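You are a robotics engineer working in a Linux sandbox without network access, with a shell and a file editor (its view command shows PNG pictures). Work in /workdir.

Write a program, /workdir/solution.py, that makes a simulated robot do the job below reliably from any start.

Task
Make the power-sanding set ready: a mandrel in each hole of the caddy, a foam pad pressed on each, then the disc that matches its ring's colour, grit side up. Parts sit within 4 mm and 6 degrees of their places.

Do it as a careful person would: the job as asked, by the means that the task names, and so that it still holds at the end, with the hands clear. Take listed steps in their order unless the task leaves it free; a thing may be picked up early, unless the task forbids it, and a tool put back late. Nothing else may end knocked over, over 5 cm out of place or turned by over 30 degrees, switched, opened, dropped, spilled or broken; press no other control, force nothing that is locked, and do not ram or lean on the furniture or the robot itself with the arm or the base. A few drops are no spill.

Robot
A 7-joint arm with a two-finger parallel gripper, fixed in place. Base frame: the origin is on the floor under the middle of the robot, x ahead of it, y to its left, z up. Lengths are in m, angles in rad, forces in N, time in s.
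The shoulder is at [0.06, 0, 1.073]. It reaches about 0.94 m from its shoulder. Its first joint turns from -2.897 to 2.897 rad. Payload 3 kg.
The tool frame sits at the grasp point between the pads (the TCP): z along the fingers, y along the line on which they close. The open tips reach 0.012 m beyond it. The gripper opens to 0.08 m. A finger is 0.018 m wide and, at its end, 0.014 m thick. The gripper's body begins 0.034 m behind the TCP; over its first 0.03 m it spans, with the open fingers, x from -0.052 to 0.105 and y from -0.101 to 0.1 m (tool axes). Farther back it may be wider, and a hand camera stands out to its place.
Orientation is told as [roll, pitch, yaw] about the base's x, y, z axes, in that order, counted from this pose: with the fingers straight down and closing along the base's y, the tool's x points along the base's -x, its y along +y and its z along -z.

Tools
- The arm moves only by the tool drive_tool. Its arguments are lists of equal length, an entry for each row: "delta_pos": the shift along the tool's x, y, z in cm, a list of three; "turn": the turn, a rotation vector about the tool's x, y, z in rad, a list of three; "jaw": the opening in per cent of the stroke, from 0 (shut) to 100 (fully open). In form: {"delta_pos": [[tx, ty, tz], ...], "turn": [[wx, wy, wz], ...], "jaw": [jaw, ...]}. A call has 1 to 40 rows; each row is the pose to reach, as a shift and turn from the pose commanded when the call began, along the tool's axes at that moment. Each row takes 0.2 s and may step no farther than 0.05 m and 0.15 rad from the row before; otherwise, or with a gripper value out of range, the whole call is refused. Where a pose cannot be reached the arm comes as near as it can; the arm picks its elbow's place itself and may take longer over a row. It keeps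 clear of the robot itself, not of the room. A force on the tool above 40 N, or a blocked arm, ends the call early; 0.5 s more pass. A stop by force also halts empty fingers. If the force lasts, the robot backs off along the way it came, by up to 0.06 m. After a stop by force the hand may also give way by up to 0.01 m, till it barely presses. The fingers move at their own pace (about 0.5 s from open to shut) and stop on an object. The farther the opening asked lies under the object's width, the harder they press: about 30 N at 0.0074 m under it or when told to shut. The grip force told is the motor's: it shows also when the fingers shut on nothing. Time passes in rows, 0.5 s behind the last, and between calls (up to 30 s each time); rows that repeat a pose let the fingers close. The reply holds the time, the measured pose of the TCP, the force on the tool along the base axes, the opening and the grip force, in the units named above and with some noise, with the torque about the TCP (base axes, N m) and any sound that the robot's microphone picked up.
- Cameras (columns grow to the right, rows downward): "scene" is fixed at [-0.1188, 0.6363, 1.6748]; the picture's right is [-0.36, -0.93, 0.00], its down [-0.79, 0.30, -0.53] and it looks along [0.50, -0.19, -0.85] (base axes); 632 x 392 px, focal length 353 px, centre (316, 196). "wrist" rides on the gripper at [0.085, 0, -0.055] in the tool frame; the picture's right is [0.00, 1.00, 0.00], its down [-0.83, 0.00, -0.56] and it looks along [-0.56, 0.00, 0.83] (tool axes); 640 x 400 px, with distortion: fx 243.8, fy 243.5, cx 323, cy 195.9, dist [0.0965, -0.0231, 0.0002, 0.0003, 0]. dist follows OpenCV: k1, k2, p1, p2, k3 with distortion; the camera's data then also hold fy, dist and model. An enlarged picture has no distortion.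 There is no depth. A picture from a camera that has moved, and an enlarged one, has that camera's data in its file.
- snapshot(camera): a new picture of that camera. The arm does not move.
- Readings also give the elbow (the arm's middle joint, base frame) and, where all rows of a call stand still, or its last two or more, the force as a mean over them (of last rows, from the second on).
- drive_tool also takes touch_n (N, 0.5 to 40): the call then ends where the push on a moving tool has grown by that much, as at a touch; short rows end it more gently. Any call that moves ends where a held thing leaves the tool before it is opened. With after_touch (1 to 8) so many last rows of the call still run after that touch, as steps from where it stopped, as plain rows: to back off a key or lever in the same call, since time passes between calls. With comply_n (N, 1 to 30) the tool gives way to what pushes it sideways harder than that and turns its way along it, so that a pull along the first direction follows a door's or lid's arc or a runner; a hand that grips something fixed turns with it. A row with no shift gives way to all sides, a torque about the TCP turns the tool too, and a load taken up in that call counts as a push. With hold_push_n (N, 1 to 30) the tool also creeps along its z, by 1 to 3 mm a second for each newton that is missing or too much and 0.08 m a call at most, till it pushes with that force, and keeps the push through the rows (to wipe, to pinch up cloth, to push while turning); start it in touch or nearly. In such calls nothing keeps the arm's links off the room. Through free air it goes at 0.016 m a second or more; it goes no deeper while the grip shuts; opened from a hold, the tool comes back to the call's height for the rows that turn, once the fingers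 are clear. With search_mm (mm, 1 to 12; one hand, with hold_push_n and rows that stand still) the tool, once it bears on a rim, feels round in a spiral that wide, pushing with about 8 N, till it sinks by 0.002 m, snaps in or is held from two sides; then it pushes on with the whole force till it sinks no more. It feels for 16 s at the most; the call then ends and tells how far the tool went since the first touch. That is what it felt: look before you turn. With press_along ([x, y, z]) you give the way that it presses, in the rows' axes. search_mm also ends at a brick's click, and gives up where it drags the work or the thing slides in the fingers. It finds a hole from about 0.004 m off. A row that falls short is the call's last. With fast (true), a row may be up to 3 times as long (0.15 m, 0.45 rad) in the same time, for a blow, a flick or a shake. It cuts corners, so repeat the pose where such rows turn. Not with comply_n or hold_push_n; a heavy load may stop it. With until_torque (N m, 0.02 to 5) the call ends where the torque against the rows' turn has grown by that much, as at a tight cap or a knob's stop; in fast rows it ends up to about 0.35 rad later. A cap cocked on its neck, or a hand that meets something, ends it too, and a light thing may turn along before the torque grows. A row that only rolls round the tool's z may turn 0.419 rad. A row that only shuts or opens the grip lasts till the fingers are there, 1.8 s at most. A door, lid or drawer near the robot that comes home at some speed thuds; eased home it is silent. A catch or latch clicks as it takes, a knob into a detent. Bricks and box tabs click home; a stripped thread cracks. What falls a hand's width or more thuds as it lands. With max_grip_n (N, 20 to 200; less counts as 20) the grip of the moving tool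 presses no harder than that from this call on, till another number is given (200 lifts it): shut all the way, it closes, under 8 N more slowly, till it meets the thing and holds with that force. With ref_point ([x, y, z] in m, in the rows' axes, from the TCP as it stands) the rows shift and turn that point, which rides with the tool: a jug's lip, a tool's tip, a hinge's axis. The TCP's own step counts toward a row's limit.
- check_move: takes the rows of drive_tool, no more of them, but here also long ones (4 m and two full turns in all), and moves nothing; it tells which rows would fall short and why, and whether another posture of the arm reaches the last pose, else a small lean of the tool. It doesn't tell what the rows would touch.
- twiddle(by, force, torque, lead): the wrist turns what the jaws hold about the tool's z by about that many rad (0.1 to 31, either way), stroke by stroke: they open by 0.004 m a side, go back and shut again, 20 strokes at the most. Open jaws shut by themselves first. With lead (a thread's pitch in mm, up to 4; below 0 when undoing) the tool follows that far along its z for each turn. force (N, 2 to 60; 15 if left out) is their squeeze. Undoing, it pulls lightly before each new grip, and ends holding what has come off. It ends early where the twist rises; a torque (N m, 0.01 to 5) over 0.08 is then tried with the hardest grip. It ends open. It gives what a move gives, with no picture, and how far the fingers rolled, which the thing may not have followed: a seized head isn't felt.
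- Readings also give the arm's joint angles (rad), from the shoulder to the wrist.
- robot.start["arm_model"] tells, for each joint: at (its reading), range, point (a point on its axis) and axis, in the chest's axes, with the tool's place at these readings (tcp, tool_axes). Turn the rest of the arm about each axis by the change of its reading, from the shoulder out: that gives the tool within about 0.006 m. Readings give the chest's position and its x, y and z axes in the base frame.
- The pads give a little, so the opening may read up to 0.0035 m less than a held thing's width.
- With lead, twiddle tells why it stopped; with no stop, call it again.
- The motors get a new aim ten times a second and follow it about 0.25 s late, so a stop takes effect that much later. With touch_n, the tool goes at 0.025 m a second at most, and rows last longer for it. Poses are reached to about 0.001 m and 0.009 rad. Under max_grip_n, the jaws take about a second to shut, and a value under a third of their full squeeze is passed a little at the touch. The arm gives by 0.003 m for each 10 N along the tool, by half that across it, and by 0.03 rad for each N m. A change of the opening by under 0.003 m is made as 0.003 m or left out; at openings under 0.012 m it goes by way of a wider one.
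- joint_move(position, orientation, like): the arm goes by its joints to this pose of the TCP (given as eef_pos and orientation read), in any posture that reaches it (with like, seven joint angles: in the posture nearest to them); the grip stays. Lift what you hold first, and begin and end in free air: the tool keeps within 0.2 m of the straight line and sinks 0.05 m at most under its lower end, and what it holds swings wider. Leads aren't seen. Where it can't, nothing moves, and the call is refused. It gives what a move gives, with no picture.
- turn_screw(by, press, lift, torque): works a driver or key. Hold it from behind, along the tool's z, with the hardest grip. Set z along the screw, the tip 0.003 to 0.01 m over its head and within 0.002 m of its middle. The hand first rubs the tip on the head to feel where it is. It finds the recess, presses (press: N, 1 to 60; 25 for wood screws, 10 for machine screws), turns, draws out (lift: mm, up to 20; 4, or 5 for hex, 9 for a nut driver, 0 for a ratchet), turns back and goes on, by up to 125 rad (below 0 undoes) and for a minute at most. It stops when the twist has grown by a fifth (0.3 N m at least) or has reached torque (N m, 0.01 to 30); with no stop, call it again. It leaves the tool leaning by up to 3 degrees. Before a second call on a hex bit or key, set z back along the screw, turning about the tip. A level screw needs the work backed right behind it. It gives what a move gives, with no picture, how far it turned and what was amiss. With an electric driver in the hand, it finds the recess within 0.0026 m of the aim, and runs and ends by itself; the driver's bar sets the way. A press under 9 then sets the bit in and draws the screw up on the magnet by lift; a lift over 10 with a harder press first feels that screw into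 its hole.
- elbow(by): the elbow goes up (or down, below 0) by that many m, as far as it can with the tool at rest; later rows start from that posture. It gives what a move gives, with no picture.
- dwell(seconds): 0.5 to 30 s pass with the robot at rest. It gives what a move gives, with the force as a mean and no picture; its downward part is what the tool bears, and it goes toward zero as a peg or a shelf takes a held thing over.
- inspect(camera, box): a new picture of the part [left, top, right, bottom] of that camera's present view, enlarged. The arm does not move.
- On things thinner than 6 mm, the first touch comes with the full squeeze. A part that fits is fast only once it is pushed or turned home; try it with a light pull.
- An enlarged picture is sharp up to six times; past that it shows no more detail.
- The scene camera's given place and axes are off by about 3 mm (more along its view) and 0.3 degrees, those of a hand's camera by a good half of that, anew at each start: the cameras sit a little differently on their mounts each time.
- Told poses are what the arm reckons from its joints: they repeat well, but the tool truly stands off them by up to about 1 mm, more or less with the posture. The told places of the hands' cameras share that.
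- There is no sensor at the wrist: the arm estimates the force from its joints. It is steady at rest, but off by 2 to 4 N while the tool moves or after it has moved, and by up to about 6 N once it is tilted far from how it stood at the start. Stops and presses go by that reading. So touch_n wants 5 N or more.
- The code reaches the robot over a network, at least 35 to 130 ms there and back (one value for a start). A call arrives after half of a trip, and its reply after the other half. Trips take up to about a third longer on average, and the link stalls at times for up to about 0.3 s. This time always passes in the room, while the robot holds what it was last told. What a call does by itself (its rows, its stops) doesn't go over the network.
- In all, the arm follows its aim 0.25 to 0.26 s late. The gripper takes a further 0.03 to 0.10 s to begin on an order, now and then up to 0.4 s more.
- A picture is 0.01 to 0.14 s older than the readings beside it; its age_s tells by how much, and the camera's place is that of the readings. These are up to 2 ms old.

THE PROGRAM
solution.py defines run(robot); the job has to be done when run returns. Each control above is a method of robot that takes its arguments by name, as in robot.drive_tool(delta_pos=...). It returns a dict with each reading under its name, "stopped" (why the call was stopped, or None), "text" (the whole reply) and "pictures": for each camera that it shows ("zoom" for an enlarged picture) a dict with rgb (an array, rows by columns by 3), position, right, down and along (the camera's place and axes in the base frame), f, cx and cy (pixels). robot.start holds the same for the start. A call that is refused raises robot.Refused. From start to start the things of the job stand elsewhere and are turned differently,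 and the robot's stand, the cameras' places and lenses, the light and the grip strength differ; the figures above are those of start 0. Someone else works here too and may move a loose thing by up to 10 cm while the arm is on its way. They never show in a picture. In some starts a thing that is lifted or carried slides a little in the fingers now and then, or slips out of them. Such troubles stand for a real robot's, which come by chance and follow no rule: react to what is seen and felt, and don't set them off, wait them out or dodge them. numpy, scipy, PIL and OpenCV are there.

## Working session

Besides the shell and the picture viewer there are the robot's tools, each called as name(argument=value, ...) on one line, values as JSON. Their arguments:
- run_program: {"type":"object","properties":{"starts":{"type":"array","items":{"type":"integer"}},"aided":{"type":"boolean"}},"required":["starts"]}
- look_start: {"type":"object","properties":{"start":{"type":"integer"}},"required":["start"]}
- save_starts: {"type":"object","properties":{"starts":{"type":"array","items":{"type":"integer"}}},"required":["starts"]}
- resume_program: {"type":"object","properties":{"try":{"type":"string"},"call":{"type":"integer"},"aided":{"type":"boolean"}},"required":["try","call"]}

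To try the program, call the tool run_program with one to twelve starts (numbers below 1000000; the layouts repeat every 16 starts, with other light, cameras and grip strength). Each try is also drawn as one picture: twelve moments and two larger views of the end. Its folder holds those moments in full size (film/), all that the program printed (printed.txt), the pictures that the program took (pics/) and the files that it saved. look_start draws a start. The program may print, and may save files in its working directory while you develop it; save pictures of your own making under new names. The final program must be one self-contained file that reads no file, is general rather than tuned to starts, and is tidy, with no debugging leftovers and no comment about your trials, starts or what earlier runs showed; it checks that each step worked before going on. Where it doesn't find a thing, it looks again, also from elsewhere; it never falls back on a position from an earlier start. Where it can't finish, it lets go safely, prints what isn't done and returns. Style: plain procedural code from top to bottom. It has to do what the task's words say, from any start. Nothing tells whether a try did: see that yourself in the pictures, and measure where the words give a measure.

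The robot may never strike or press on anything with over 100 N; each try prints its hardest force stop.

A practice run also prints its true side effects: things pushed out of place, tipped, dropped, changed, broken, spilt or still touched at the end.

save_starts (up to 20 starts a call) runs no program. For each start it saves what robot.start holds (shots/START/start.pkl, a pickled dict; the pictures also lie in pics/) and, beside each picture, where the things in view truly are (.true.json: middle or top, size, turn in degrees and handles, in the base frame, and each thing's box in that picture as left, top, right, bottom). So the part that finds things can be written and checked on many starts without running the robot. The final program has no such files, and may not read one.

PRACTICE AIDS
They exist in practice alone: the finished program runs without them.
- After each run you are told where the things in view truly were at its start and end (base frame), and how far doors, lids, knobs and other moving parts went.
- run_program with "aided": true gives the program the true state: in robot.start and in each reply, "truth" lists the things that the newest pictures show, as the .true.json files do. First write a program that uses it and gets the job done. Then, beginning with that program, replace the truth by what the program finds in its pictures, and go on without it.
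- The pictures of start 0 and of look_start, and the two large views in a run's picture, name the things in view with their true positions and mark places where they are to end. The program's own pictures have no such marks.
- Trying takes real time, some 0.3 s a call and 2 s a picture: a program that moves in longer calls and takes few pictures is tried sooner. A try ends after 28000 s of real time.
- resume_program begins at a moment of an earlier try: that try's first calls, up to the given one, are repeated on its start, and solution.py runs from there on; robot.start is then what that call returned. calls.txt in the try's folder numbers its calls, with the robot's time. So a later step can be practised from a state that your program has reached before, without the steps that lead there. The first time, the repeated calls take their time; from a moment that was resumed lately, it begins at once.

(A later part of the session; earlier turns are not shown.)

```bash
cd /workdir && cat src/d_move.py
```

```text
# ---------------------------------------------------------------- the hand and the room it needs

def hand_boxes(opening):
    """Boxes round the hand in the tool's frame, each with the spacing of its sample points: fingers first."""
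    boxes = []
    for side in (-1, 1):
        inner = side * opening / 2
        boxes += [([-FINGER_HALF, inner, -0.008], [FINGER_HALF, inner + side * 0.014, FINGER_END], 0.007),
                  ([-0.012, inner, -0.034], [0.012, inner + side * 0.028, -0.008], 0.01)]
    return boxes + [([-0.054, -0.105, -0.11], [0.035, 0.105, -0.032], 0.02),
                    ([0.035, -0.028, -0.11], [0.11, 0.028, -0.031], 0.02),
                    ([-0.075, -0.1, -0.26], [0.075, 0.1, -0.11], 0.05)]


def hand_points(opening):
    points = []
    for low, high, spacing in hand_boxes(opening):
        lines = [np.linspace(a, b, int(np.ceil(abs(b - a) / spacing)) + 1) for a, b in zip(low, high)]
        cloud = np.stack(np.meshgrid(*lines), -1).reshape(-1, 3)
        points.append(cloud[(np.isclose(cloud, low) | np.isclose(cloud, high)).any(1)])
    return np.vstack(points)


def fingertips(job):
    """Points along the inner edges of the fingers' ends, in the tool's frame."""
    half = job.reading["gripper_width"] / 2
    return np.array([[x, y, FINGER_END] for x in np.linspace(-FINGER_HALF, FINGER_HALF, 7) for y in (-half, half)])


def part_block(part):
    points = part_points(part)
    centre = (points.min(0) + points.max(0)) / 2
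    return block([*centre[:2], points[:, 2].max()], radius=np.linalg.norm((points - centre)[:, :2], axis=1).max())


def obstacles(job, spare=()):
    """All that stands on the table, as blocks, but for the parts to spare."""
    parts = [part for part in job.loose if part.share > 0.7] + [part for stack in job.stacks for part in stack]
    blocks = [block([0, 0, job.table], half=[2, 2]), *job.trays]
    if job.caddy is not None:
        blocks.append(caddy_block(job))
    blocks += [part_block(part) for part in parts if not any(part is other for other in spare)]
    if job.card:
        blocks.append(block(job.card.centre + 0.015 * UP, job.card.yaw, job.card.half, 0.005, job.card.slope))
    return blocks


def clearances(blocks, opening, poses):
    """The gap between the hand and each block, for each pose of the hand: [block, pose]."""
    positions, axes = map(np.array, zip(*poses))
    cloud = np.einsum("pij,nj->pni", axes, hand_points(opening)) + positions[:, None]
    near = [thing for thing in blocks if gaps_to(thing, positions).min() < 0.3]
    return np.array([gaps_to(thing, cloud).min(1) for thing in near] + [np.ones(len(positions))])


def stretch_of(position, axes):
    """How far the wrist is from the shoulder with the tool at this pose."""
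    wrist = position - 0.207 * axes[:, 2] - SHOULDER
    return np.hypot(wrist @ axes[:, 2], np.linalg.norm(np.cross(wrist, axes[:, 2])) - 0.088)


def coordinates(position, axes):
    """A pose as its position, its tilt and its yaw, which is counted within the wrist's range."""
    tilt = swing(-axes[:, 2])
    level = turn(-tilt) @ axes @ DOWN
    middle = azimuth(position) + WRIST_MIDDLE
    yaw = middle + (np.arctan2(level[1, 0], level[0, 0]) - middle + np.pi) % (2 * np.pi) - np.pi
    return np.array([*position, *tilt, yaw])


def pose_at(values):
    return values[:3], turn(values[3:6]) @ turn(values[6] * UP) @ DOWN


def rotation_between(axes, other):
    return Rotation.from_matrix(axes.T @ other).as_rotvec()


def leaning(point, lean):
    """A grip: an upright thing with its top at this point of the tool's frame, the hand leaning against it."""
    return Record(top=np.array(point, float), axis=np.array([-np.sin(lean), 0.0, -np.cos(lean)]))


def best_pose(job, grip, top, axis, opening, blocks, prefer=None):
    """The hand's best pose that brings a grip onto top and axis, of all turns about that axis; None if none is."""
    upright = turn(-swing(DOWN @ grip.axis)) @ DOWN
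    prefer = coordinates(job.position, job.axes)[6] - azimuth(job.position) if prefer is None else prefer
    options = []
    for spin in np.radians(np.arange(0, 360, 7.5)):
        axes = turn(swing(axis)) @ turn(spin * UP) @ upright
        position = top - axes @ grip.top
        yaw = coordinates(position, axes)[6] - azimuth(position)
        stretch = stretch_of(position, axes)
        failed = any(np.linalg.norm(position - other.position) < 0.03
                     and np.linalg.norm(rotation_between(axes, other.axes)) < 0.3 for other in job.out_of_reach)
        if REACH[0] < stretch < REACH[1] and abs(yaw - WRIST_MIDDLE) < WRIST_RANGE and axes[2, 2] < -0.4 and not failed:
            wrist_bend = 1.5 * (stretch - 0.15) - np.arcsin(axes[:, 2] @ heading(azimuth(position)))
            cost = (np.exp((stretch - REACH[1]) / 0.005) + 3 * max(0.2 - wrist_bend, 0) + 0.08 * abs(yaw - prefer)
                    + 0.02 * (yaw - WRIST_MIDDLE) ** 2 + 8 * axes[2, 1] ** 2)
            options.append(Record(position=position, axes=axes, cost=cost))
    if not options:
        return None
    gaps = clearances(blocks + job.walls, opening, [(option.position, option.axes) for option in options])
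    for option, crowding, gap in zip(options, 2 * np.exp(-np.maximum(gaps, -0.03) / 0.003).sum(0), gaps.min(0)):
        option.cost, option.gap = option.cost + crowding, gap
    best = min(options, key=lambda option: option.cost)
    return best if best.gap > -0.003 else None


# ---------------------------------------------------------------- moving

def note(job, reply):
    job.reading = reply
    job.position = np.array(reply["eef_pos"], float)
    job.axes = Rotation.from_euler("xyz", reply["orientation"]).as_matrix() @ DOWN


def rows_to(job, poses):
    turns = [np.zeros(3)]
    for _, axes in poses:
        short = rotation_between(job.axes, axes)
        turns.append(min(short, short - 2 * np.pi * unit(short + 1e-9), key=lambda way: np.linalg.norm(way - turns[-1])))
    return dict(delta_pos=[(100 * (position - job.position) @ job.axes).tolist() for position, _ in poses],
                turn=np.array(turns[1:]).tolist(), jaw=[100 * job.jaw / STROKE] * len(poses))


def drive(job, poses, **options):
    """Runs the tool through these poses. Returns whether it went all the way."""
    for first in range(0, len(poses), 20):
        batch = poses[first:first + 20]
        note(job, job.robot.drive_tool(**rows_to(job, batch), **options))
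        if job.reading["stopped"] or np.linalg.norm(job.position - batch[-1][0]) > 0.015:
            return False
    return True


def steps_through(stations, step):
    """Coordinates that lead on from the first station through the others, and rest at the last."""
    steps = []
    for start, end in zip(stations, stations[1:]):
        change = np.abs(end - start)
        count = int(np.ceil(max(np.linalg.norm(change[:3]) / step, (np.linalg.norm(change[3:6]) + change[6]) / 0.115)))
        steps += list(np.linspace(start, end, count + 1)[1:])
    return np.array([*steps, stations[-1]])


def move(job, position, axes=None, step=0.04, **options):
    """Goes straight to a pose."""
    stations = [coordinates(job.position, job.axes), coordinates(position, job.axes if axes is None else axes)]
    return drive(job, [pose_at(values) for values in steps_through(stations, step)], **options)


def stay(job, rows=3, **options):
    """Keeps the pose that is commanded, for the jaws to move or for a steady reading of the force."""
    drive(job, [(job.position, job.axes)] * rows, **options)
    return np.array(job.reading.get("mean force", job.reading["force"]))


def set_jaw(job, *openings):
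    """Takes the jaws through these openings, with the hand at rest."""
    job.jaw = openings[-1]
    rows = rows_to(job, [(job.position, job.axes)] * (len(openings) + 3))
    rows["jaw"][:len(openings)] = [100 * float(opening) / STROKE for opening in openings]
    note(job, job.robot.drive_tool(**rows))


def way_to(job, position, axes, radius):
    """Poses that lead to a pose, drawn in to a radius about the shoulder and lifted over what stands on the way.

    A part is carried low, so that it falls only a little way if it slips.
    """
    stations = np.repeat([coordinates(job.position, job.axes), coordinates(position, axes)], 2, axis=0)
    for station in stations[1:3]:
        station[:2] += (SHOULDER[:2] - station[:2]) * max(0, 1 - radius / np.linalg.norm(station[:2] - SHOULDER[:2]))
    way = np.vstack([stations[0], steps_through(stations, 0.035)])
    points, floor = hand_points(job.jaw), job.table + 0.06
    if job.held:
        way[:-1, 2] = stations[:, 2].min()
        points = np.vstack([points, part_points(job.held)])
        floor = floor if job.held.kind == "mandrel" else job.table + 0.025
    cloud = np.array([points @ frame.T + place for place, frame in map(pose_at, way)])
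    needed = np.zeros(len(way))
    for thing in [*obstacles(job), block(floor * UP, half=[2, 2])]:
        beside, above = offsets_from(thing, cloud)
        lifts = np.where(beside < MARGIN, MARGIN * np.hypot(1, thing.slope) - above, -1).max(1)
        needed = np.maximum(needed, way[:, 2] + lifts)
    heights = np.maximum(way[:, 2], maximum_filter1d(needed, 3))
    way[:, 2] = np.minimum(np.maximum.accumulate(heights), np.maximum.accumulate(heights[::-1])[::-1])
    return [pose_at(values) for values in steps_through([stations[0], *way], 0.045)]


def can_reach(job, poses):
    return "would fall short" not in job.robot.check_move(**rows_to(job, poses[::-(len(poses) // 40 + 1)][::-1]))


def high_pose(job, direction, radius=0.56, lean=-0.22):
    """A pose high over the table, above everything on it."""
    position = np.array([*(SHOULDER + radius * heading(direction))[:2], job.table + 0.39])
    return position, turn(direction * UP) @ DOWN @ turn([0, -lean, 0])


def mend_posture(job):
    """If the empty arm has wound itself up, unwinds it high over the table. Returns whether it did."""
    direction, joints = azimuth(job.position), job.reading["joint angles"]
    slack = np.abs(np.transpose(job.robot.start["arm_model"]["range"]) - joints).min()
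    if job.held or (abs(joints[0] - direction) < 1.2 and abs(joints[4]) < 1.8 and slack > 0.1):
        return False
    position, axes = high_pose(job, direction)
    if not drive(job, way_to(job, position, axes, 0.56)):
        move(job, job.position + 0.03 * UP, turn(-swing(-job.axes[:, 2])) @ job.axes)
        move(job, np.array([*job.position[:2], position[2]]))
    try:
        note(job, job.robot.joint_move(position=position.tolist(), like=[direction, 0.2, 0.0, 1.6, 0.0, 1.5, 0.0],
                                       orientation=Rotation.from_matrix(axes @ DOWN).as_euler("xyz").tolist()))
    except job.robot.Refused:
        return False
    return True


def travel(job, position, axes, goal=None):
    """Goes to a pose, or as near above it as is clear, if the arm can then go on to the goal.

    Returns whether the hand got there.
    """
    goal = goal or Record(position=position, axes=axes)
    for _ in range(2):
        ways = [way_to(job, position, axes, radius) for radius in (1.0, 0.7, 0.55)]
        for way in sorted(ways, key=lambda way: len(way) + 100 * max(place[2] for place, _ in way)):
            if clearances(job.walls, job.jaw, way).min() > -WALL_MARGIN / 2 and can_reach(job, [*way, (goal.position, goal.axes)]):
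                return drive(job, way)
        if not mend_posture(job):
            break
    job.out_of_reach.append(goal)
    return False


# ---------------------------------------------------------------- looking

def hand_camera(job):
    """The hand's camera as it stands now, without a picture."""
    return Record(**{**vars(job.camera), "eye": job.position + job.axes @ job.camera.eye, "axes": job.camera.axes @ job.axes.T})


def look(job, point=None, size=0.048):
    """A picture from the hand's camera, enlarged round a point if one is given, with the fingers masked."""
    if point is None:
        reply = job.robot.snapshot(camera="wrist")
    else:
        camera = hand_camera(job)
        limit = np.array(camera.clear.shape[::-1])
        pixels = project(camera, point + size * spokes(unit(camera.eye - point), 12))
        low = np.clip(pixels.min(0), 0, limit - 60)
        reply = job.robot.inspect(camera="wrist", box=np.int32([*low, *np.clip(pixels.max(0), low + 60, limit)]).tolist())
    picture = reply["pictures"]["wrist" if point is None else "zoom"]
    job.axes = Rotation.from_matrix(camera_axes(picture).T @ job.camera.axes).as_matrix()
    job.position = picture["position"] - job.axes @ job.camera.eye
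    view = make_view(picture, job.gain, job.mount)
    for low, high, _ in hand_boxes(job.reading["gripper_width"])[:4]:
        hide(view, box_corners(low, high) @ job.axes.T + job.position)
    if job.card and point is None:
        hide(view, card_corners(job.card))
    return view


def without(view, parts):
    """A view with these parts masked."""
    view = Record(**{**vars(view), "clear": view.clear.copy()})
    for part in parts:
        hide(view, part_points(part))
    return view


def in_hand(job):
    """The held part, in the base frame, as a list: empty if there is none."""
    held = job.held
    return [Record(kind=held.kind, top=job.position + job.axes @ held.top, axis=job.axes @ held.axis)] if held else []


def look_from(job, point, distance, lean=0.0, prefer=None, axis=UP):
    """Brings the hand's camera over a point, with the point well clear of the fingers in its picture."""
    ray = np.array([-np.sin(0.42), 0.0, np.cos(0.42)])
    for more in (0.0, 0.05, 0.1, 0.16):
        for change in (0.0, -0.3, 0.3, -0.6):
            grip = leaning(job.camera.eye + (distance + more) * ray, lean + change)
            pose = best_pose(job, grip, point, axis, job.jaw, obstacles(job), prefer)
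            if pose and pose.gap > 0.008 and travel(job, pose.position, pose.axes):
                return True
    return False
```

```bash
cd /workdir && cat src/e_job.py
```

```text
# ---------------------------------------------------------------- getting to know the table

def overview(job, direction, radius=0.56, lean=-0.22):
    mend_posture(job)
    travel(job, *high_pose(job, direction, radius, lean))
    return look(job)


def locate_caddy(job):
    """The caddy's rough pose from the first pictures, else from a look round with the hand; or None."""
    centre, heights = SHOULDER + [0.4, 0.1, 0.0], np.arange(0.66, 0.92, 0.03)
    for camera in ("scene", "wrist"):
        pose, share = search_caddy(make_view(job.robot.start["pictures"][camera]), centre, 0.75, heights)
        if share > 0.7:
            return pose
    for direction in np.linspace(azimuth(job.position), -0.6, 5):
        pose, share = search_caddy(overview(job, direction, 0.42, 0.0), centre, 0.75, heights)
        if share > 0.7:
            return pose
    return None


def set_caddy(job, pose):
    job.caddy, job.table = pose, pose[2] - CADDY_HEIGHT


def follow_caddy(job, view):
    """Checks the caddy's place, and follows it with what stands on it if it has moved. Returns whether it was seen."""
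    view = without(view, in_hand(job))

    def fit(pose):
        stacked = [Record(kind=kind, top=top_at(place, kind), axis=UP)
                   for place, stack in zip(hole_places(pose), job.stacks) for kind in KINDS[:len(stack)]]
        return fit_caddy([without(view, stacked)], pose, 0.005, 0.001)

    pose, share = fit(job.caddy)
    if share < 0.7:
        pose, share = fit(search_caddy(view, job.caddy, 0.3, [job.caddy[2]])[0])
    if share < 0.7:
        return False
    pose[2:] = job.caddy[2], job.caddy[3] + (pose[3] - job.caddy[3] + np.pi / 2) % np.pi - np.pi / 2
    shifts = hole_places(pose) - hole_places(job.caddy)
    if np.linalg.norm(shifts, axis=1).max() > 0.002:
        job.caddy = pose
        for shift, stack in zip(shifts, job.stacks):
            for part in stack:
                part.top = part.top + shift
    return True


def is_stacked(job, view, part):
    """Whether a part that a view shows is one of those that are already in their places."""
    return any(np.linalg.norm(at_height(view, middle_of(part), middle_of(other)[2]) - middle_of(other)) < 0.008
               for stack in job.stacks for other in stack if other.kind == part.kind)


def take_stock(job, view, centre, half):
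    """Brings the list of loose parts up to date with what a view shows."""
    for part in spot_parts(job, view, centre, half):
        middle = middle_of(part)
        near = [other for other in job.loose if np.linalg.norm(middle_of(other) - middle) < 0.035]
        if is_stacked(job, view, part) or (part.colour == "white" and any(shows_back(view, other) for other in near)):
            continue
        same = [other for other in near if other.kind == part.kind]
        if not same:
            job.loose.append(part)
        elif part.trust > same[0].trust or (np.linalg.norm((middle_of(same[0]) - middle)[:2]) > 0.02 and part.share > 0.8):
            vars(same[0]).update(vars(part))


def survey(job):
    """Looks over the whole table, from other places each time, and lists the trays and the loose parts anew."""
    job.surveys += 1
    views = [overview(job, azimuth(job.caddy) + direction, radius, lean)
             for direction, radius, lean in STATIONS[(job.surveys - 1) % len(STATIONS)]]
    follow_caddy(job, views[0])
    if job.tabletop is None:
        job.tabletop, job.trays = find_table(job, views), find_trays(job, views)
        job.walls = walls_at(job.tabletop)
    job.loose = []
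    for view in views:
        take_stock(job, view, view.eye, 0.4)


def look_round(job, point):
    """Looks for loose parts about a point, from nearby and from three sides."""
    mend_posture(job)
    for prefer in (-1.0, 0.9, 2.8):
        if look_from(job, np.array([*point[:2], job.caddy[2]]), 0.24, -0.15, prefer):
            take_stock(job, look(job), point, 0.25)


def study_table(job):
    """Finds the caddy, the colours of its rings, the card and the camera's true place. Returns whether it could."""
    pose = locate_caddy(job)
    if pose is None:
        return False
    set_caddy(job, pose)
    move(job, np.array([*job.position[:2], max(job.position[2], job.table + 0.36)]))
    ahead = azimuth(pose)
    view = overview(job, ahead, np.clip(np.linalg.norm((pose[:3] - SHOULDER)[:2]), 0.42, 0.56))
    pose, share = search_caddy(view, pose, 0.3, pose[2] + np.array([-0.03, 0.0, 0.03]))
    if share < 0.7:
        return False
    set_caddy(job, pose)
    job.gain = job.gain * read_rings([view], pose)[1]
    views = [look(job)]
    for direction, radius in ((0.0, 0.62), (0.0, 0.7), (0.45, 0.62), (-0.45, 0.62)):
        views.append(overview(job, ahead + direction, radius))
        job.card = find_card(job, views)
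        if job.card:
            break

    views = []
    for yaw, lean in ((-1.2, 0.0), (0.0, 0.25), (0.0, -0.45), (1.4, 0.0), (2.8, 0.0)):
        look_from(job, pose[:3], 0.25, lean, yaw)
        views.append(look(job))
    pose, mount, share = fit_mount(views, pose)
    if share < 0.8:
        return False
    if read_rings(views, pose)[0].index("red") > 2:
        pose[3] += np.pi
    set_caddy(job, pose)
    job.mount = mount
    job.rings, gain = read_rings(views, pose)
    job.gain = job.gain * gain
    return True


def forget(job, part):
    job.loose = [other for other in job.loose if other is not part]


# ---------------------------------------------------------------- picking up

def grip_for(kind, lean, style):
    """Where a part sits in the leaning hand: deep, shallow, or flat with the fingertips above its underside."""
    if style != "flat":
        grip = leaning([0, 0, GRIP_DEPTH[kind] if style == "deep" else 0.01], lean)
        depth = THICKNESS[kind] / 2
    else:
        grip = leaning([0.004 * np.sign(lean) if kind == "disc" else 0, 0, 0.008], lean)
        depth = (THICKNESS[kind] - (0.0022 if kind == "pad" else 0.001)
                 - (FINGER_END - grip.top[2]) * np.cos(lean) - (FINGER_HALF - abs(grip.top[0])) * abs(np.sin(lean)))
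    return Record(kind=kind, top=grip.top + depth * grip.axis, axis=grip.axis)


def is_raised(job, part):
    """Whether a disc lies level on one of the posts in its tray."""
    return part.kind == "disc" and angle_between(part.axis, UP) < 0.45 and 0.018 < part.top[2] - job.table < 0.03


def grips_for(job, part):
    """The grips that suit the way in which a part rests, each with its cost, the cheapest first."""
    tilt = angle_between(part.axis, UP)
    if 0.45 < tilt < np.pi - 0.45:
        styles, leans = ["deep", "shallow"], [*LEANS, *STEEP_LEANS]
    elif (tilt < 0.45 and part.kind == "mandrel") or is_raised(job, part):
        styles, leans = ["deep", "flat"], LEANS
    else:
        styles, leans = ["flat"], LEANS
    grips = []
    for rank, style in enumerate(styles):
        for lean in leans:
            upright = grip_for(part.kind, lean, style)
            for grip in [upright, part_at(part.kind, middle_of(upright), -upright.axis)][:1 + (tilt > 1)]:
                grip.cost = 1.5 * angle_between(grip.axis, -UP) ** 2 + 0.5 * rank + 4 * (tilt > 2.7 and lean < 0)
                if part_points(grip)[:, 2].min() > -0.031:
                    grips.append(grip)
    return sorted(grips, key=lambda grip: grip.cost)


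def top_at(place, kind):
    """Where the top of a part belongs over the hole at this place."""
    return place + sum(RISE[other] for other in KINDS[:KINDS.index(kind) + 1]) * UP


def seat_of(job, hole):
    """Where the top of the next part at a hole belongs."""
    stack = job.stacks[hole]
    return (stack[-1].top if stack else hole_places(job.caddy)[hole]) + RISE[KINDS[len(stack)]] * UP


def holes_for(job, part):
    """The holes that are ready for this part, the farthest first."""
    holes = [hole for hole, stack in enumerate(job.stacks)
             if len(stack) == KINDS.index(part.kind) and (part.kind != "disc" or job.rings[hole] == part.colour)]
    return sorted(holes, key=lambda hole: -np.linalg.norm(seat_of(job, hole) - SHOULDER))


def plan_placing(job, part, grip):
    """The best pose, with its hole, in which the hand can seat a part that it holds in this grip; or None."""
    poses = []
    for hole in holes_for(job, part):
        pose = best_pose(job, grip, seat_of(job, hole), UP, RELEASE, obstacles(job, [part, *job.stacks[hole]]))
        if pose:
            pose.hole, pose.cost = hole, pose.cost + job.misses[hole]
            poses.append(pose)
            if pose.cost < 0.4:
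                break
    return min(poses, key=lambda pose: pose.cost, default=None)


def plan_grasp(job, part):
    """The best pose in which to take a part: if possible one that lets it be seated without a new grip. Or None."""
    best = None
    for opening, toll in ((OPEN, 0.0), (RELEASE, 2.5)):
        for grip in grips_for(job, part):
            if best and toll + grip.cost > best.cost:
                break
            grasp = best_pose(job, grip, part.top, part.axis, opening, obstacles(job, [part]))
            if grasp is None or (best and toll + grip.cost + grasp.cost > best.cost):
                continue
            placing = plan_placing(job, part, grip)
            grasp.grip, grasp.opening = grip, opening
            grasp.cost += toll + grip.cost + (placing.cost if placing else 8)
            if best is None or grasp.cost < best.cost:
                best = grasp
    return best


def remeasure(job, part, views):
    """Measures a loose part anew, by the last two views if they agree. Returns whether it is still there."""
    fit = measure_part(job, views[-2:], part)
    if fit.share < 0.75 and len(views) > 1:
        fit = max(fit, measure_part(job, views[-1:], part), key=lambda fit: fit.share)
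    if fit.share < 0.6 or is_stacked(job, views[-1], fit):
        return False
    vars(part).update(vars(fit))
    return True


def identify(job, part):
    """Tells by its rim whether what looks like the white disc is a pad or a disc that lies on its back, and notes it so."""
    look_from(job, middle_of(part), 0.14, 0.4, axis=part.axis)
    view = look(job, middle_of(part))
    if not remeasure(job, part, [view]) or angle_between(part.axis, unit(view.eye - part.top)) < 0.45:
        return
    fits = []
    for kind in ("disc", "pad"):
        back = view.eye + (part.top - view.eye) * PROFILE[kind][0][0] / PROFILE["disc"][0][0]
        fits.append(fit_part([view], Record(kind=kind, top=back - THICKNESS[kind] * part.axis, axis=-part.axis)))
    fit = max(fits, key=lambda fit: fit.share)
    around = PROFILE[fit.kind][0][0] * spokes(fit.axis, 72)
    rim = fit.top + around[np.argsort(around @ (fit.top - view.eye))[:16]]
    front, middle, back = (median_colour(view, rim - depth * fit.axis) for depth in (0.0008, 0.0022, 0.0042))
    if middle[1] > 0.45:
        vars(part).update(vars(fit), colour="orange" if fit.kind == "pad" else nearest_hue(middle[0], HUES))
    elif fit.kind == "disc" and back[2] < front[2]:
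        vars(part).update(vars(fit))


def aligned(job, grip, top, axis):
    """The pose nearest to the hand's present one that brings a grip onto top and axis."""
    now = job.axes @ grip.axis
    side = np.cross(now, axis)
    axes = turn(side * angle_between(now, axis) / max(np.linalg.norm(side), 1e-9)) @ job.axes
    return top - axes @ grip.top, axes


def grasp_holds(job, part, grasp):
    """Whether a planned grasp still suits the part as it was last measured."""
    position, axes = aligned(job, grasp.grip, part.top, part.axis)
    gap = clearances(obstacles(job, [part]), grasp.opening, [(position, axes)]).min()
    return (np.linalg.norm(position - grasp.position) < 0.02 and np.linalg.norm(rotation_between(axes, grasp.axes)) < 0.15
            and gap > min(grasp.gap, 0.002) - 0.002 and stretch_of(position, axes) < REACH[1] + 0.002)


def reach_for(job, part, views):
    """Brings the open fingers round a loose part, measuring it on the way down. Returns the grip, or None."""
    for _ in range(5):
        grasp = plan_grasp(job, part)
        if grasp is None:
            return None
        job.jaw = grasp.opening
        if not travel(job, grasp.position + 0.05 * UP - 0.05 * grasp.axes[:, 2], grasp.axes, grasp):
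            continue
        for height in (0.03, 0.0):
            views.append(look(job, middle_of(part)))
            if not remeasure(job, part, views):
                forget(job, part)
                return None
            if not grasp_holds(job, part, grasp):
                break
            position, axes = aligned(job, grasp.grip, part.top, part.axis)
            move(job, position + height * UP, axes, touch_n=8)
        else:
            seen = fit_part([look(job, middle_of(part))], part, 0.004, (0.004, 0.004, 0.001, 0.03, 0.03))
            if seen.share > 0.5 and np.linalg.norm(job.position - position) < 0.004:
                move(job, position + (seen.top - part.top) * [1, 1, 0], axes)
                return grasp.grip
            if seen.share > 0.5:
                job.out_of_reach.append(grasp)
            move(job, job.position + 0.06 * UP)
    return None


def is_holding(job):
    return job.reading["gripper_force"] > 2


def measure_held(job):
    """Measures how the part sits in the fingers. Returns whether it is still held."""
    part = in_hand(job)[0]
    view = look(job, middle_of(part), 0.038)
    part = in_hand(job)[0]
    across, width, spread = job.axes[:, 1], None, (0.0005, 0.0005, 0.003, 0.06, 0.03)
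    if part.kind != "disc":
        width = job.reading["gripper_width"] + 0.0004 + 2e-5 * job.reading["gripper_force"]
        spread = (0.0006, 0.0005, 0.003, 0.05 if part.kind == "mandrel" else 0.01, 0.02)
    starts = [part_at(part.kind, middle_of(part), turn(roll * np.cross(across, part.axis)) @ part.axis)
              for roll in ((0, -0.06, 0.06) if part.kind == "mandrel" else (0,))]
    best = max((fit_part([view], start, 0.003, spread, across, width) for start in starts), key=lambda fit: fit.share)
    if best.share < 0.85:
        stay(job, 2)
        aside = np.cross(across, unit(part.top - view.eye))
        for shift, tilt in [(shift, tilt) for tilt in (0, -0.2, 0.2, -0.45, 0.45) for shift in (0, -0.003, 0.003)]:
            start = part_at(part.kind, middle_of(part) + shift * aside, turn(tilt * across) @ part.axis)
            fit = fit_part([view], start, 0.004, (0.002, 0.0005, 0.004, spread[3], 0.1), across, width)
            if fit.share > best.share + 0.06:
                best = fit
    if best.share > 0.45:
        job.held.top, job.held.axis = (best.top - job.position) @ job.axes, best.axis @ job.axes
    return is_holding(job)


def pick_up(job, part, views):
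    """Takes a loose part and lifts it. Returns whether the fingers closed on it."""
    grip = reach_for(job, part, views)
    if grip is None:
        return False
    set_jaw(job, GRIP[part.kind])
    stay(job)
    if not is_holding(job):
        let_go(job)
        return False
    forget(job, part)
    job.held = Record(kind=part.kind, colour=part.colour, top=grip.top, axis=grip.axis)
    move(job, job.position + 0.02 * UP, step=0.01)
    return True


def let_go(job):
    job.held = None
    set_jaw(job, *np.arange(RELEASE, job.jaw + 0.003, -0.004)[::-1], RELEASE)
    move(job, job.position + 0.05 * UP, step=0.025)
    job.jaw = OPEN


def free_spots(job):
    """Places on the bare table, within easy reach, that have room all round: the best and nearest first."""
    spots = level_grid(np.array([*job.position[:2], job.table]), 0.8, 0.04).reshape(-1, 3)
    spots = spots[np.abs(np.linalg.norm((spots - SHOULDER)[:, :2], axis=1) - 0.6) < 0.15]
    room = np.min([gaps_to(thing, spots - UP) for thing in obstacles(job)[1:]] + [inside_table(job, spots) - 0.05]
                  + [np.linalg.norm(spots - pose.position, axis=1) for pose in job.out_of_reach], axis=0)
    order = np.argsort(0.05 * np.linalg.norm(spots - job.position, axis=1) - np.minimum(room, 0.08))
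    return spots[order[room[order] > 0.045][:16]]


def rolling_way(position, axis):
    """The hand's places as it draws the rim of a held part, which has this axis, along the table."""
    return position - ROLL_PUSH * UP - np.arange(0.004, 0.04, 0.003)[:, None] * unit(axis * [1, 1, 0])


def plan_setting_down(job):
    """An easy pose in which the held part touches a free spot, as nearly upright as the hand can turn it; or None."""
    points, spots = np.vstack([part_points(job.held), fingertips(job)]), free_spots(job)
    grips = [leaning(np.zeros(3), lean) for lean in np.radians(np.arange(-57, 45, 3))]
    best = None
    for grip in sorted(grips, key=lambda grip: angle_between(grip.axis, job.held.axis)):
        grip.top, tilt = points[np.argmin(points @ grip.axis)], angle_between(grip.axis, job.held.axis)
        overturned = tilt > TIPPING[job.held.kind]
        for spot in spots:
            if best and best.cost < 4 * tilt + 0.3:
                return best
            pose = best_pose(job, grip, spot + 0.001 * UP, UP, RELEASE, obstacles(job))
            if pose is None or pose.gap < ROLL_PUSH * overturned:
                continue
            pose.cost = pose.cost ** 2 + 4 * tilt
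            way = [(place, pose.axes) for place in rolling_way(pose.position, pose.axes @ job.held.axis)]
            if (best is None or pose.cost < best.cost) and (not overturned or clearances(obstacles(job)[1:], RELEASE, way).min() > 0.01):
                best = pose
    return best


def set_aside(job):
    """Sets the held part down on a free spot and lets go.

    If it would fall on its back, its rim is first drawn along the table, so that it rolls over in the fingers.
    """
    for _ in range(4):
        pose = is_holding(job) and plan_setting_down(job)
        if not pose or travel(job, pose.position + 0.02 * UP, pose.axes, pose):
            break
    part = in_hand(job)[0]
    rest = job.position + (job.table - min(part_points(part)[:, 2].min(), job.position[2] - 0.008)) * UP
    if is_holding(job):
        move(job, rest, step=0.01, touch_n=14)
    if is_holding(job) and job.position[2] < rest[2] + 0.002 and angle_between(part.axis, UP) > TIPPING[part.kind]:
        drive(job, [(place, job.axes) for place in rolling_way(rest, part.axis)])
    let_go(job)


# ---------------------------------------------------------------- seating

def measure_seat(job, hole):
    """Where the held part's top belongs at a hole, by a close look at the ring or the topmost part; or None."""
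    stack, place = job.stacks[hole], hole_places(job.caddy)[hole]
    view = look(job, stack[-1].top if stack else place, 0.05)
    view = without(view, in_hand(job))
    if stack:
        fit = fit_part([view], Record(kind=stack[-1].kind, top=stack[-1].top, axis=UP), 0.003, (0.004, 0.004, 0.0015, 0.02, 0.02))
        place, share = fit.top - (stack[-1].top - stack[0].top) * [0.5, 0.5, 0], fit.share
    else:
        place, share = fit_edges([view], lambda values, _: ring_edges([values]), place,
                                 [0.005, 0.005, 0.0015], np.geomspace(0.005, 0.0005, 7))
    return place + RISE[KINDS[len(stack)]] * UP if share > 0.5 else None


def lower_mandrel(job, position, axes):
    """Puts the held mandrel's shank into the hole under it, feeling for the hole if it bears on the rim.

    Returns whether the shank is in.
    """
    entry = position + (SHANK - 0.005) * UP
    free = stay(job, 2)
    move(job, entry, axes, 0.004)
    if stay(job, 2)[2] - free[2] > 4.5 or job.position[2] > entry[2] + 0.0012:
        move(job, job.position + 0.002 * UP)
        stay(job, 4, hold_push_n=8, search_mm=5, press_along=(-UP @ job.axes).tolist())
    if job.position[2] < entry[2] + 0.002:
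        move(job, np.array([*job.position[:2], position[2] - 0.001]), step=0.005, touch_n=10)
    return job.position[2] < entry[2] - 0.005


def lower_flat(job, position, axes, top):
    """Sets a pad or a disc down, but keeps the fingertips off the face that it is to rest on."""
    tips = fingertips(job) @ axes.T + position - top
    room = tips[np.linalg.norm(tips[:, :2], axis=1) < 0.027, 2].min(initial=1.0) + RISE[job.held.kind]
    move(job, position + max(-0.001, 0.0005 - room) * UP, axes, 0.002, touch_n=6)


def seat(job):
    """Carries the held part to its place and sets it down there. Returns the hole, or None."""
    lift = (SHANK if job.held.kind == "mandrel" else 0.0) * UP
    for _ in range(4):
        pose = measure_held(job) and plan_placing(job, job.held, job.held)
        if not pose:
            return None
        aside = 0.04 * unit(np.cross(pose.axes[:, 1], UP))
        if not travel(job, pose.position + lift + 0.025 * UP + aside, pose.axes, pose):
            continue
        planned = seat_of(job, pose.hole)
        follow_caddy(job, look(job))
        if np.linalg.norm(seat_of(job, pose.hole) - planned) > 0.015:
            continue
        top = measure_seat(job, pose.hole)
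        if top is None:
            job.misses[pose.hole] += 1
            look_from(job, job.caddy[:3], 0.3)
            follow_caddy(job, look(job))
            continue
        for height in (0.014, 0.007):
            if not measure_held(job):
                return None
            position, axes = aligned(job, job.held, top, UP)
            move(job, position + lift + height * UP, axes, 0.025)
        if job.held.kind != "mandrel":
            lower_flat(job, position, axes, top)
            return pose.hole
        move(job, position + lift + 0.003 * UP, axes)
        if lower_mandrel(job, position, axes):
            return pose.hole
        move(job, np.array([*job.position[:2], position[2] + SHANK + 0.02]), step=0.01)
    return None


def is_seated(job, hole, part):
    """Measures a part at a hole, from elsewhere too if in doubt. Returns whether it sits straight in its place."""
    place = top_at(hole_places(job.caddy)[hole], part.kind)
    for prefer in (None, 0.0, 1.6):
        if prefer is not None:
            look_from(job, place, 0.16, 0.0, prefer)
            follow_caddy(job, look(job))
            place = top_at(hole_places(job.caddy)[hole], part.kind)
        view = look(job, place)
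        fit = fit_part([view], Record(kind=part.kind, top=place, axis=UP), 0.004, (0.004, 0.004, 0.003, 0.05, 0.05))
        if (fit.share > 0.6 and face_colour(view, fit) == part.colour and np.linalg.norm((fit.top - place)[:2]) < 0.003
                and abs(fit.top[2] - place[2]) < 0.003 and angle_between(fit.axis, UP) < np.radians(4.5)):
            part.top, part.axis = fit.top, fit.axis
            return True
    return False


def press(job, hole):
    """Presses the topmost part at a hole with the shut fingertips. Returns whether the full push was felt."""
    part = job.stacks[hole][-1]
    for lean in LEANS[:7]:
        grip = leaning([0, 0, FINGER_END], lean)
        pose = best_pose(job, grip, part.top - 0.001 * UP, UP, 0.0, obstacles(job, job.stacks[hole]))
        if pose and pose.cost < 1.5:
            break
    else:
        return False
    pose.position += FINGER_HALF * abs(np.sin(lean)) * UP
    job.jaw = 0.0
    if not travel(job, pose.position + 0.035 * UP, pose.axes, pose):
        return False
    move(job, pose.position + 0.007 * UP, pose.axes)
    free = stay(job, 3)
    move(job, pose.position, pose.axes, 0.004)
    stay(job, 14, hold_push_n=PRESS + float(np.clip(free[2], -2, 5)), press_along=(-UP @ job.axes).tolist())
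    push, sunk = stay(job, 3)[2] - free[2], pose.position[2] - job.position[2]
    move(job, pose.position + 0.01 * UP, step=0.002)
    job.jaw = OPEN
    move(job, pose.position + 0.07 * UP, step=0.02)
    return push > 0.8 * PRESS and abs(sunk) < 0.004


def make_fast(job, hole, part):
    """Checks a part that lies at a hole and presses it on. Returns whether it is in its place and fast."""
    if not is_seated(job, hole, part):
        return False
    forget(job, part)
    job.stacks[hole].append(part)
    if part.kind == "mandrel" or (any(press(job, hole) for _ in range(3)) and is_seated(job, hole, part)):
        return True
    job.stacks[hole].pop()
    return False


def fit_one(job, part, kind):
    """Takes one loose part, if it proves to be of this kind, to its place, makes it fast and checks it."""
    job.attempts.append(middle_of(part))
    mend_posture(job)
    look_from(job, middle_of(part), 0.19)
    take_stock(job, look(job), part.top, 0.18)
    views = [look(job, middle_of(part), 0.055)]
    if not remeasure(job, part, views):
        forget(job, part)
        return
    if part.colour == "white" and not is_raised(job, part) and not shows_back(views[0], part):
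        identify(job, part)
    for hole in holes_for(job, part):
        if np.linalg.norm(seat_of(job, hole) - part.top) < 0.005 and make_fast(job, hole, part):
            return
    if part.kind != kind or not holes_for(job, part) or not pick_up(job, part, views):
        return
    hole = seat(job)
    if hole is None and is_holding(job):
        set_aside(job)
    else:
        let_go(job)
    if hole is None or not make_fast(job, hole, part):
        look_round(job, job.position)


def next_part(job, kind):
    """The loose part to take next: one that lies on the caddy, then those that need room for a leaning hand.

    Doubtful finds and parts that were tried before come late; last come white faces, which may be a part's back.
    """
    def tries(part):
        return sum(np.linalg.norm(place - middle_of(part)) < 0.02 for place in job.attempts)

    def rank(part):
        awkward = angle_between(part.axis, UP) + 5 * max(0.0, np.linalg.norm((part.top - SHOULDER)[:2]) - 0.77)
        return (tries(part), gaps_to(caddy_block(job), part.top - UP) > 0, part.share < 0.75,
                -awkward if awkward > 0.15 else np.linalg.norm(part.top - job.caddy[:3]))

    parts = [part for part in job.loose if part.kind == kind and holes_for(job, part) and tries(part) < 5]
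    if not parts and kind != "mandrel":
        parts = [part for part in job.loose if part.colour == "white" and tries(part) < 2]
    return min(parts, key=rank, default=None)


def fit_all(job, kind):
    """Fits parts of one kind until no hole is ready for one, or until none can be found."""
    searches = 0
    while any(len(stack) == KINDS.index(kind) for stack in job.stacks) and searches < 4 and len(job.attempts) < 80:
        part = next_part(job, kind)
        if part is not None:
            fit_one(job, part, kind)
            continue
        if searches % 2:
            look_round(job, job.caddy[:3])
        else:
            survey(job)
        searches += 1


def check_stacks(job):
    """Looks at the top of every stack once more, and strikes off what is no longer in its place."""
    for hole, stack in enumerate(job.stacks):
        if stack and look_from(job, stack[-1].top, 0.16) and not is_seated(job, hole, stack[-1]):
            stack.pop()


def run(robot):
    job = Record(robot=robot, jaw=OPEN, held=None, gain=1.0, mount=np.zeros(6), table=robot.start["eef_pos"][2] - 0.3,
                 caddy=None, card=None, tabletop=None, walls=[], trays=[], loose=[], stacks=[[] for _ in HOLES],
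                 misses=[0 for _ in HOLES], out_of_reach=[], attempts=[], surveys=0)
    note(job, robot.start)
    job.camera = make_view(robot.start["pictures"]["wrist"])
    job.camera.eye, job.camera.axes = (job.camera.eye - job.position) @ job.axes, job.camera.axes @ job.axes
    if not any(study_table(job) for _ in range(3)):
        print("Not done: the caddy was not found.")
        return
    survey(job)
    for _ in range(2):
        for kind in KINDS:
            fit_all(job, kind)
        check_stacks(job)
        if all(len(stack) == len(KINDS) for stack in job.stacks):
            break
    travel(job, *high_pose(job, azimuth(job.caddy)))
    for colour, stack in zip(job.rings, job.stacks):
        if len(stack) < len(KINDS):
            print(f"Not done: the {colour} ring lacks its {', '.join(KINDS[len(stack):])}.")
```

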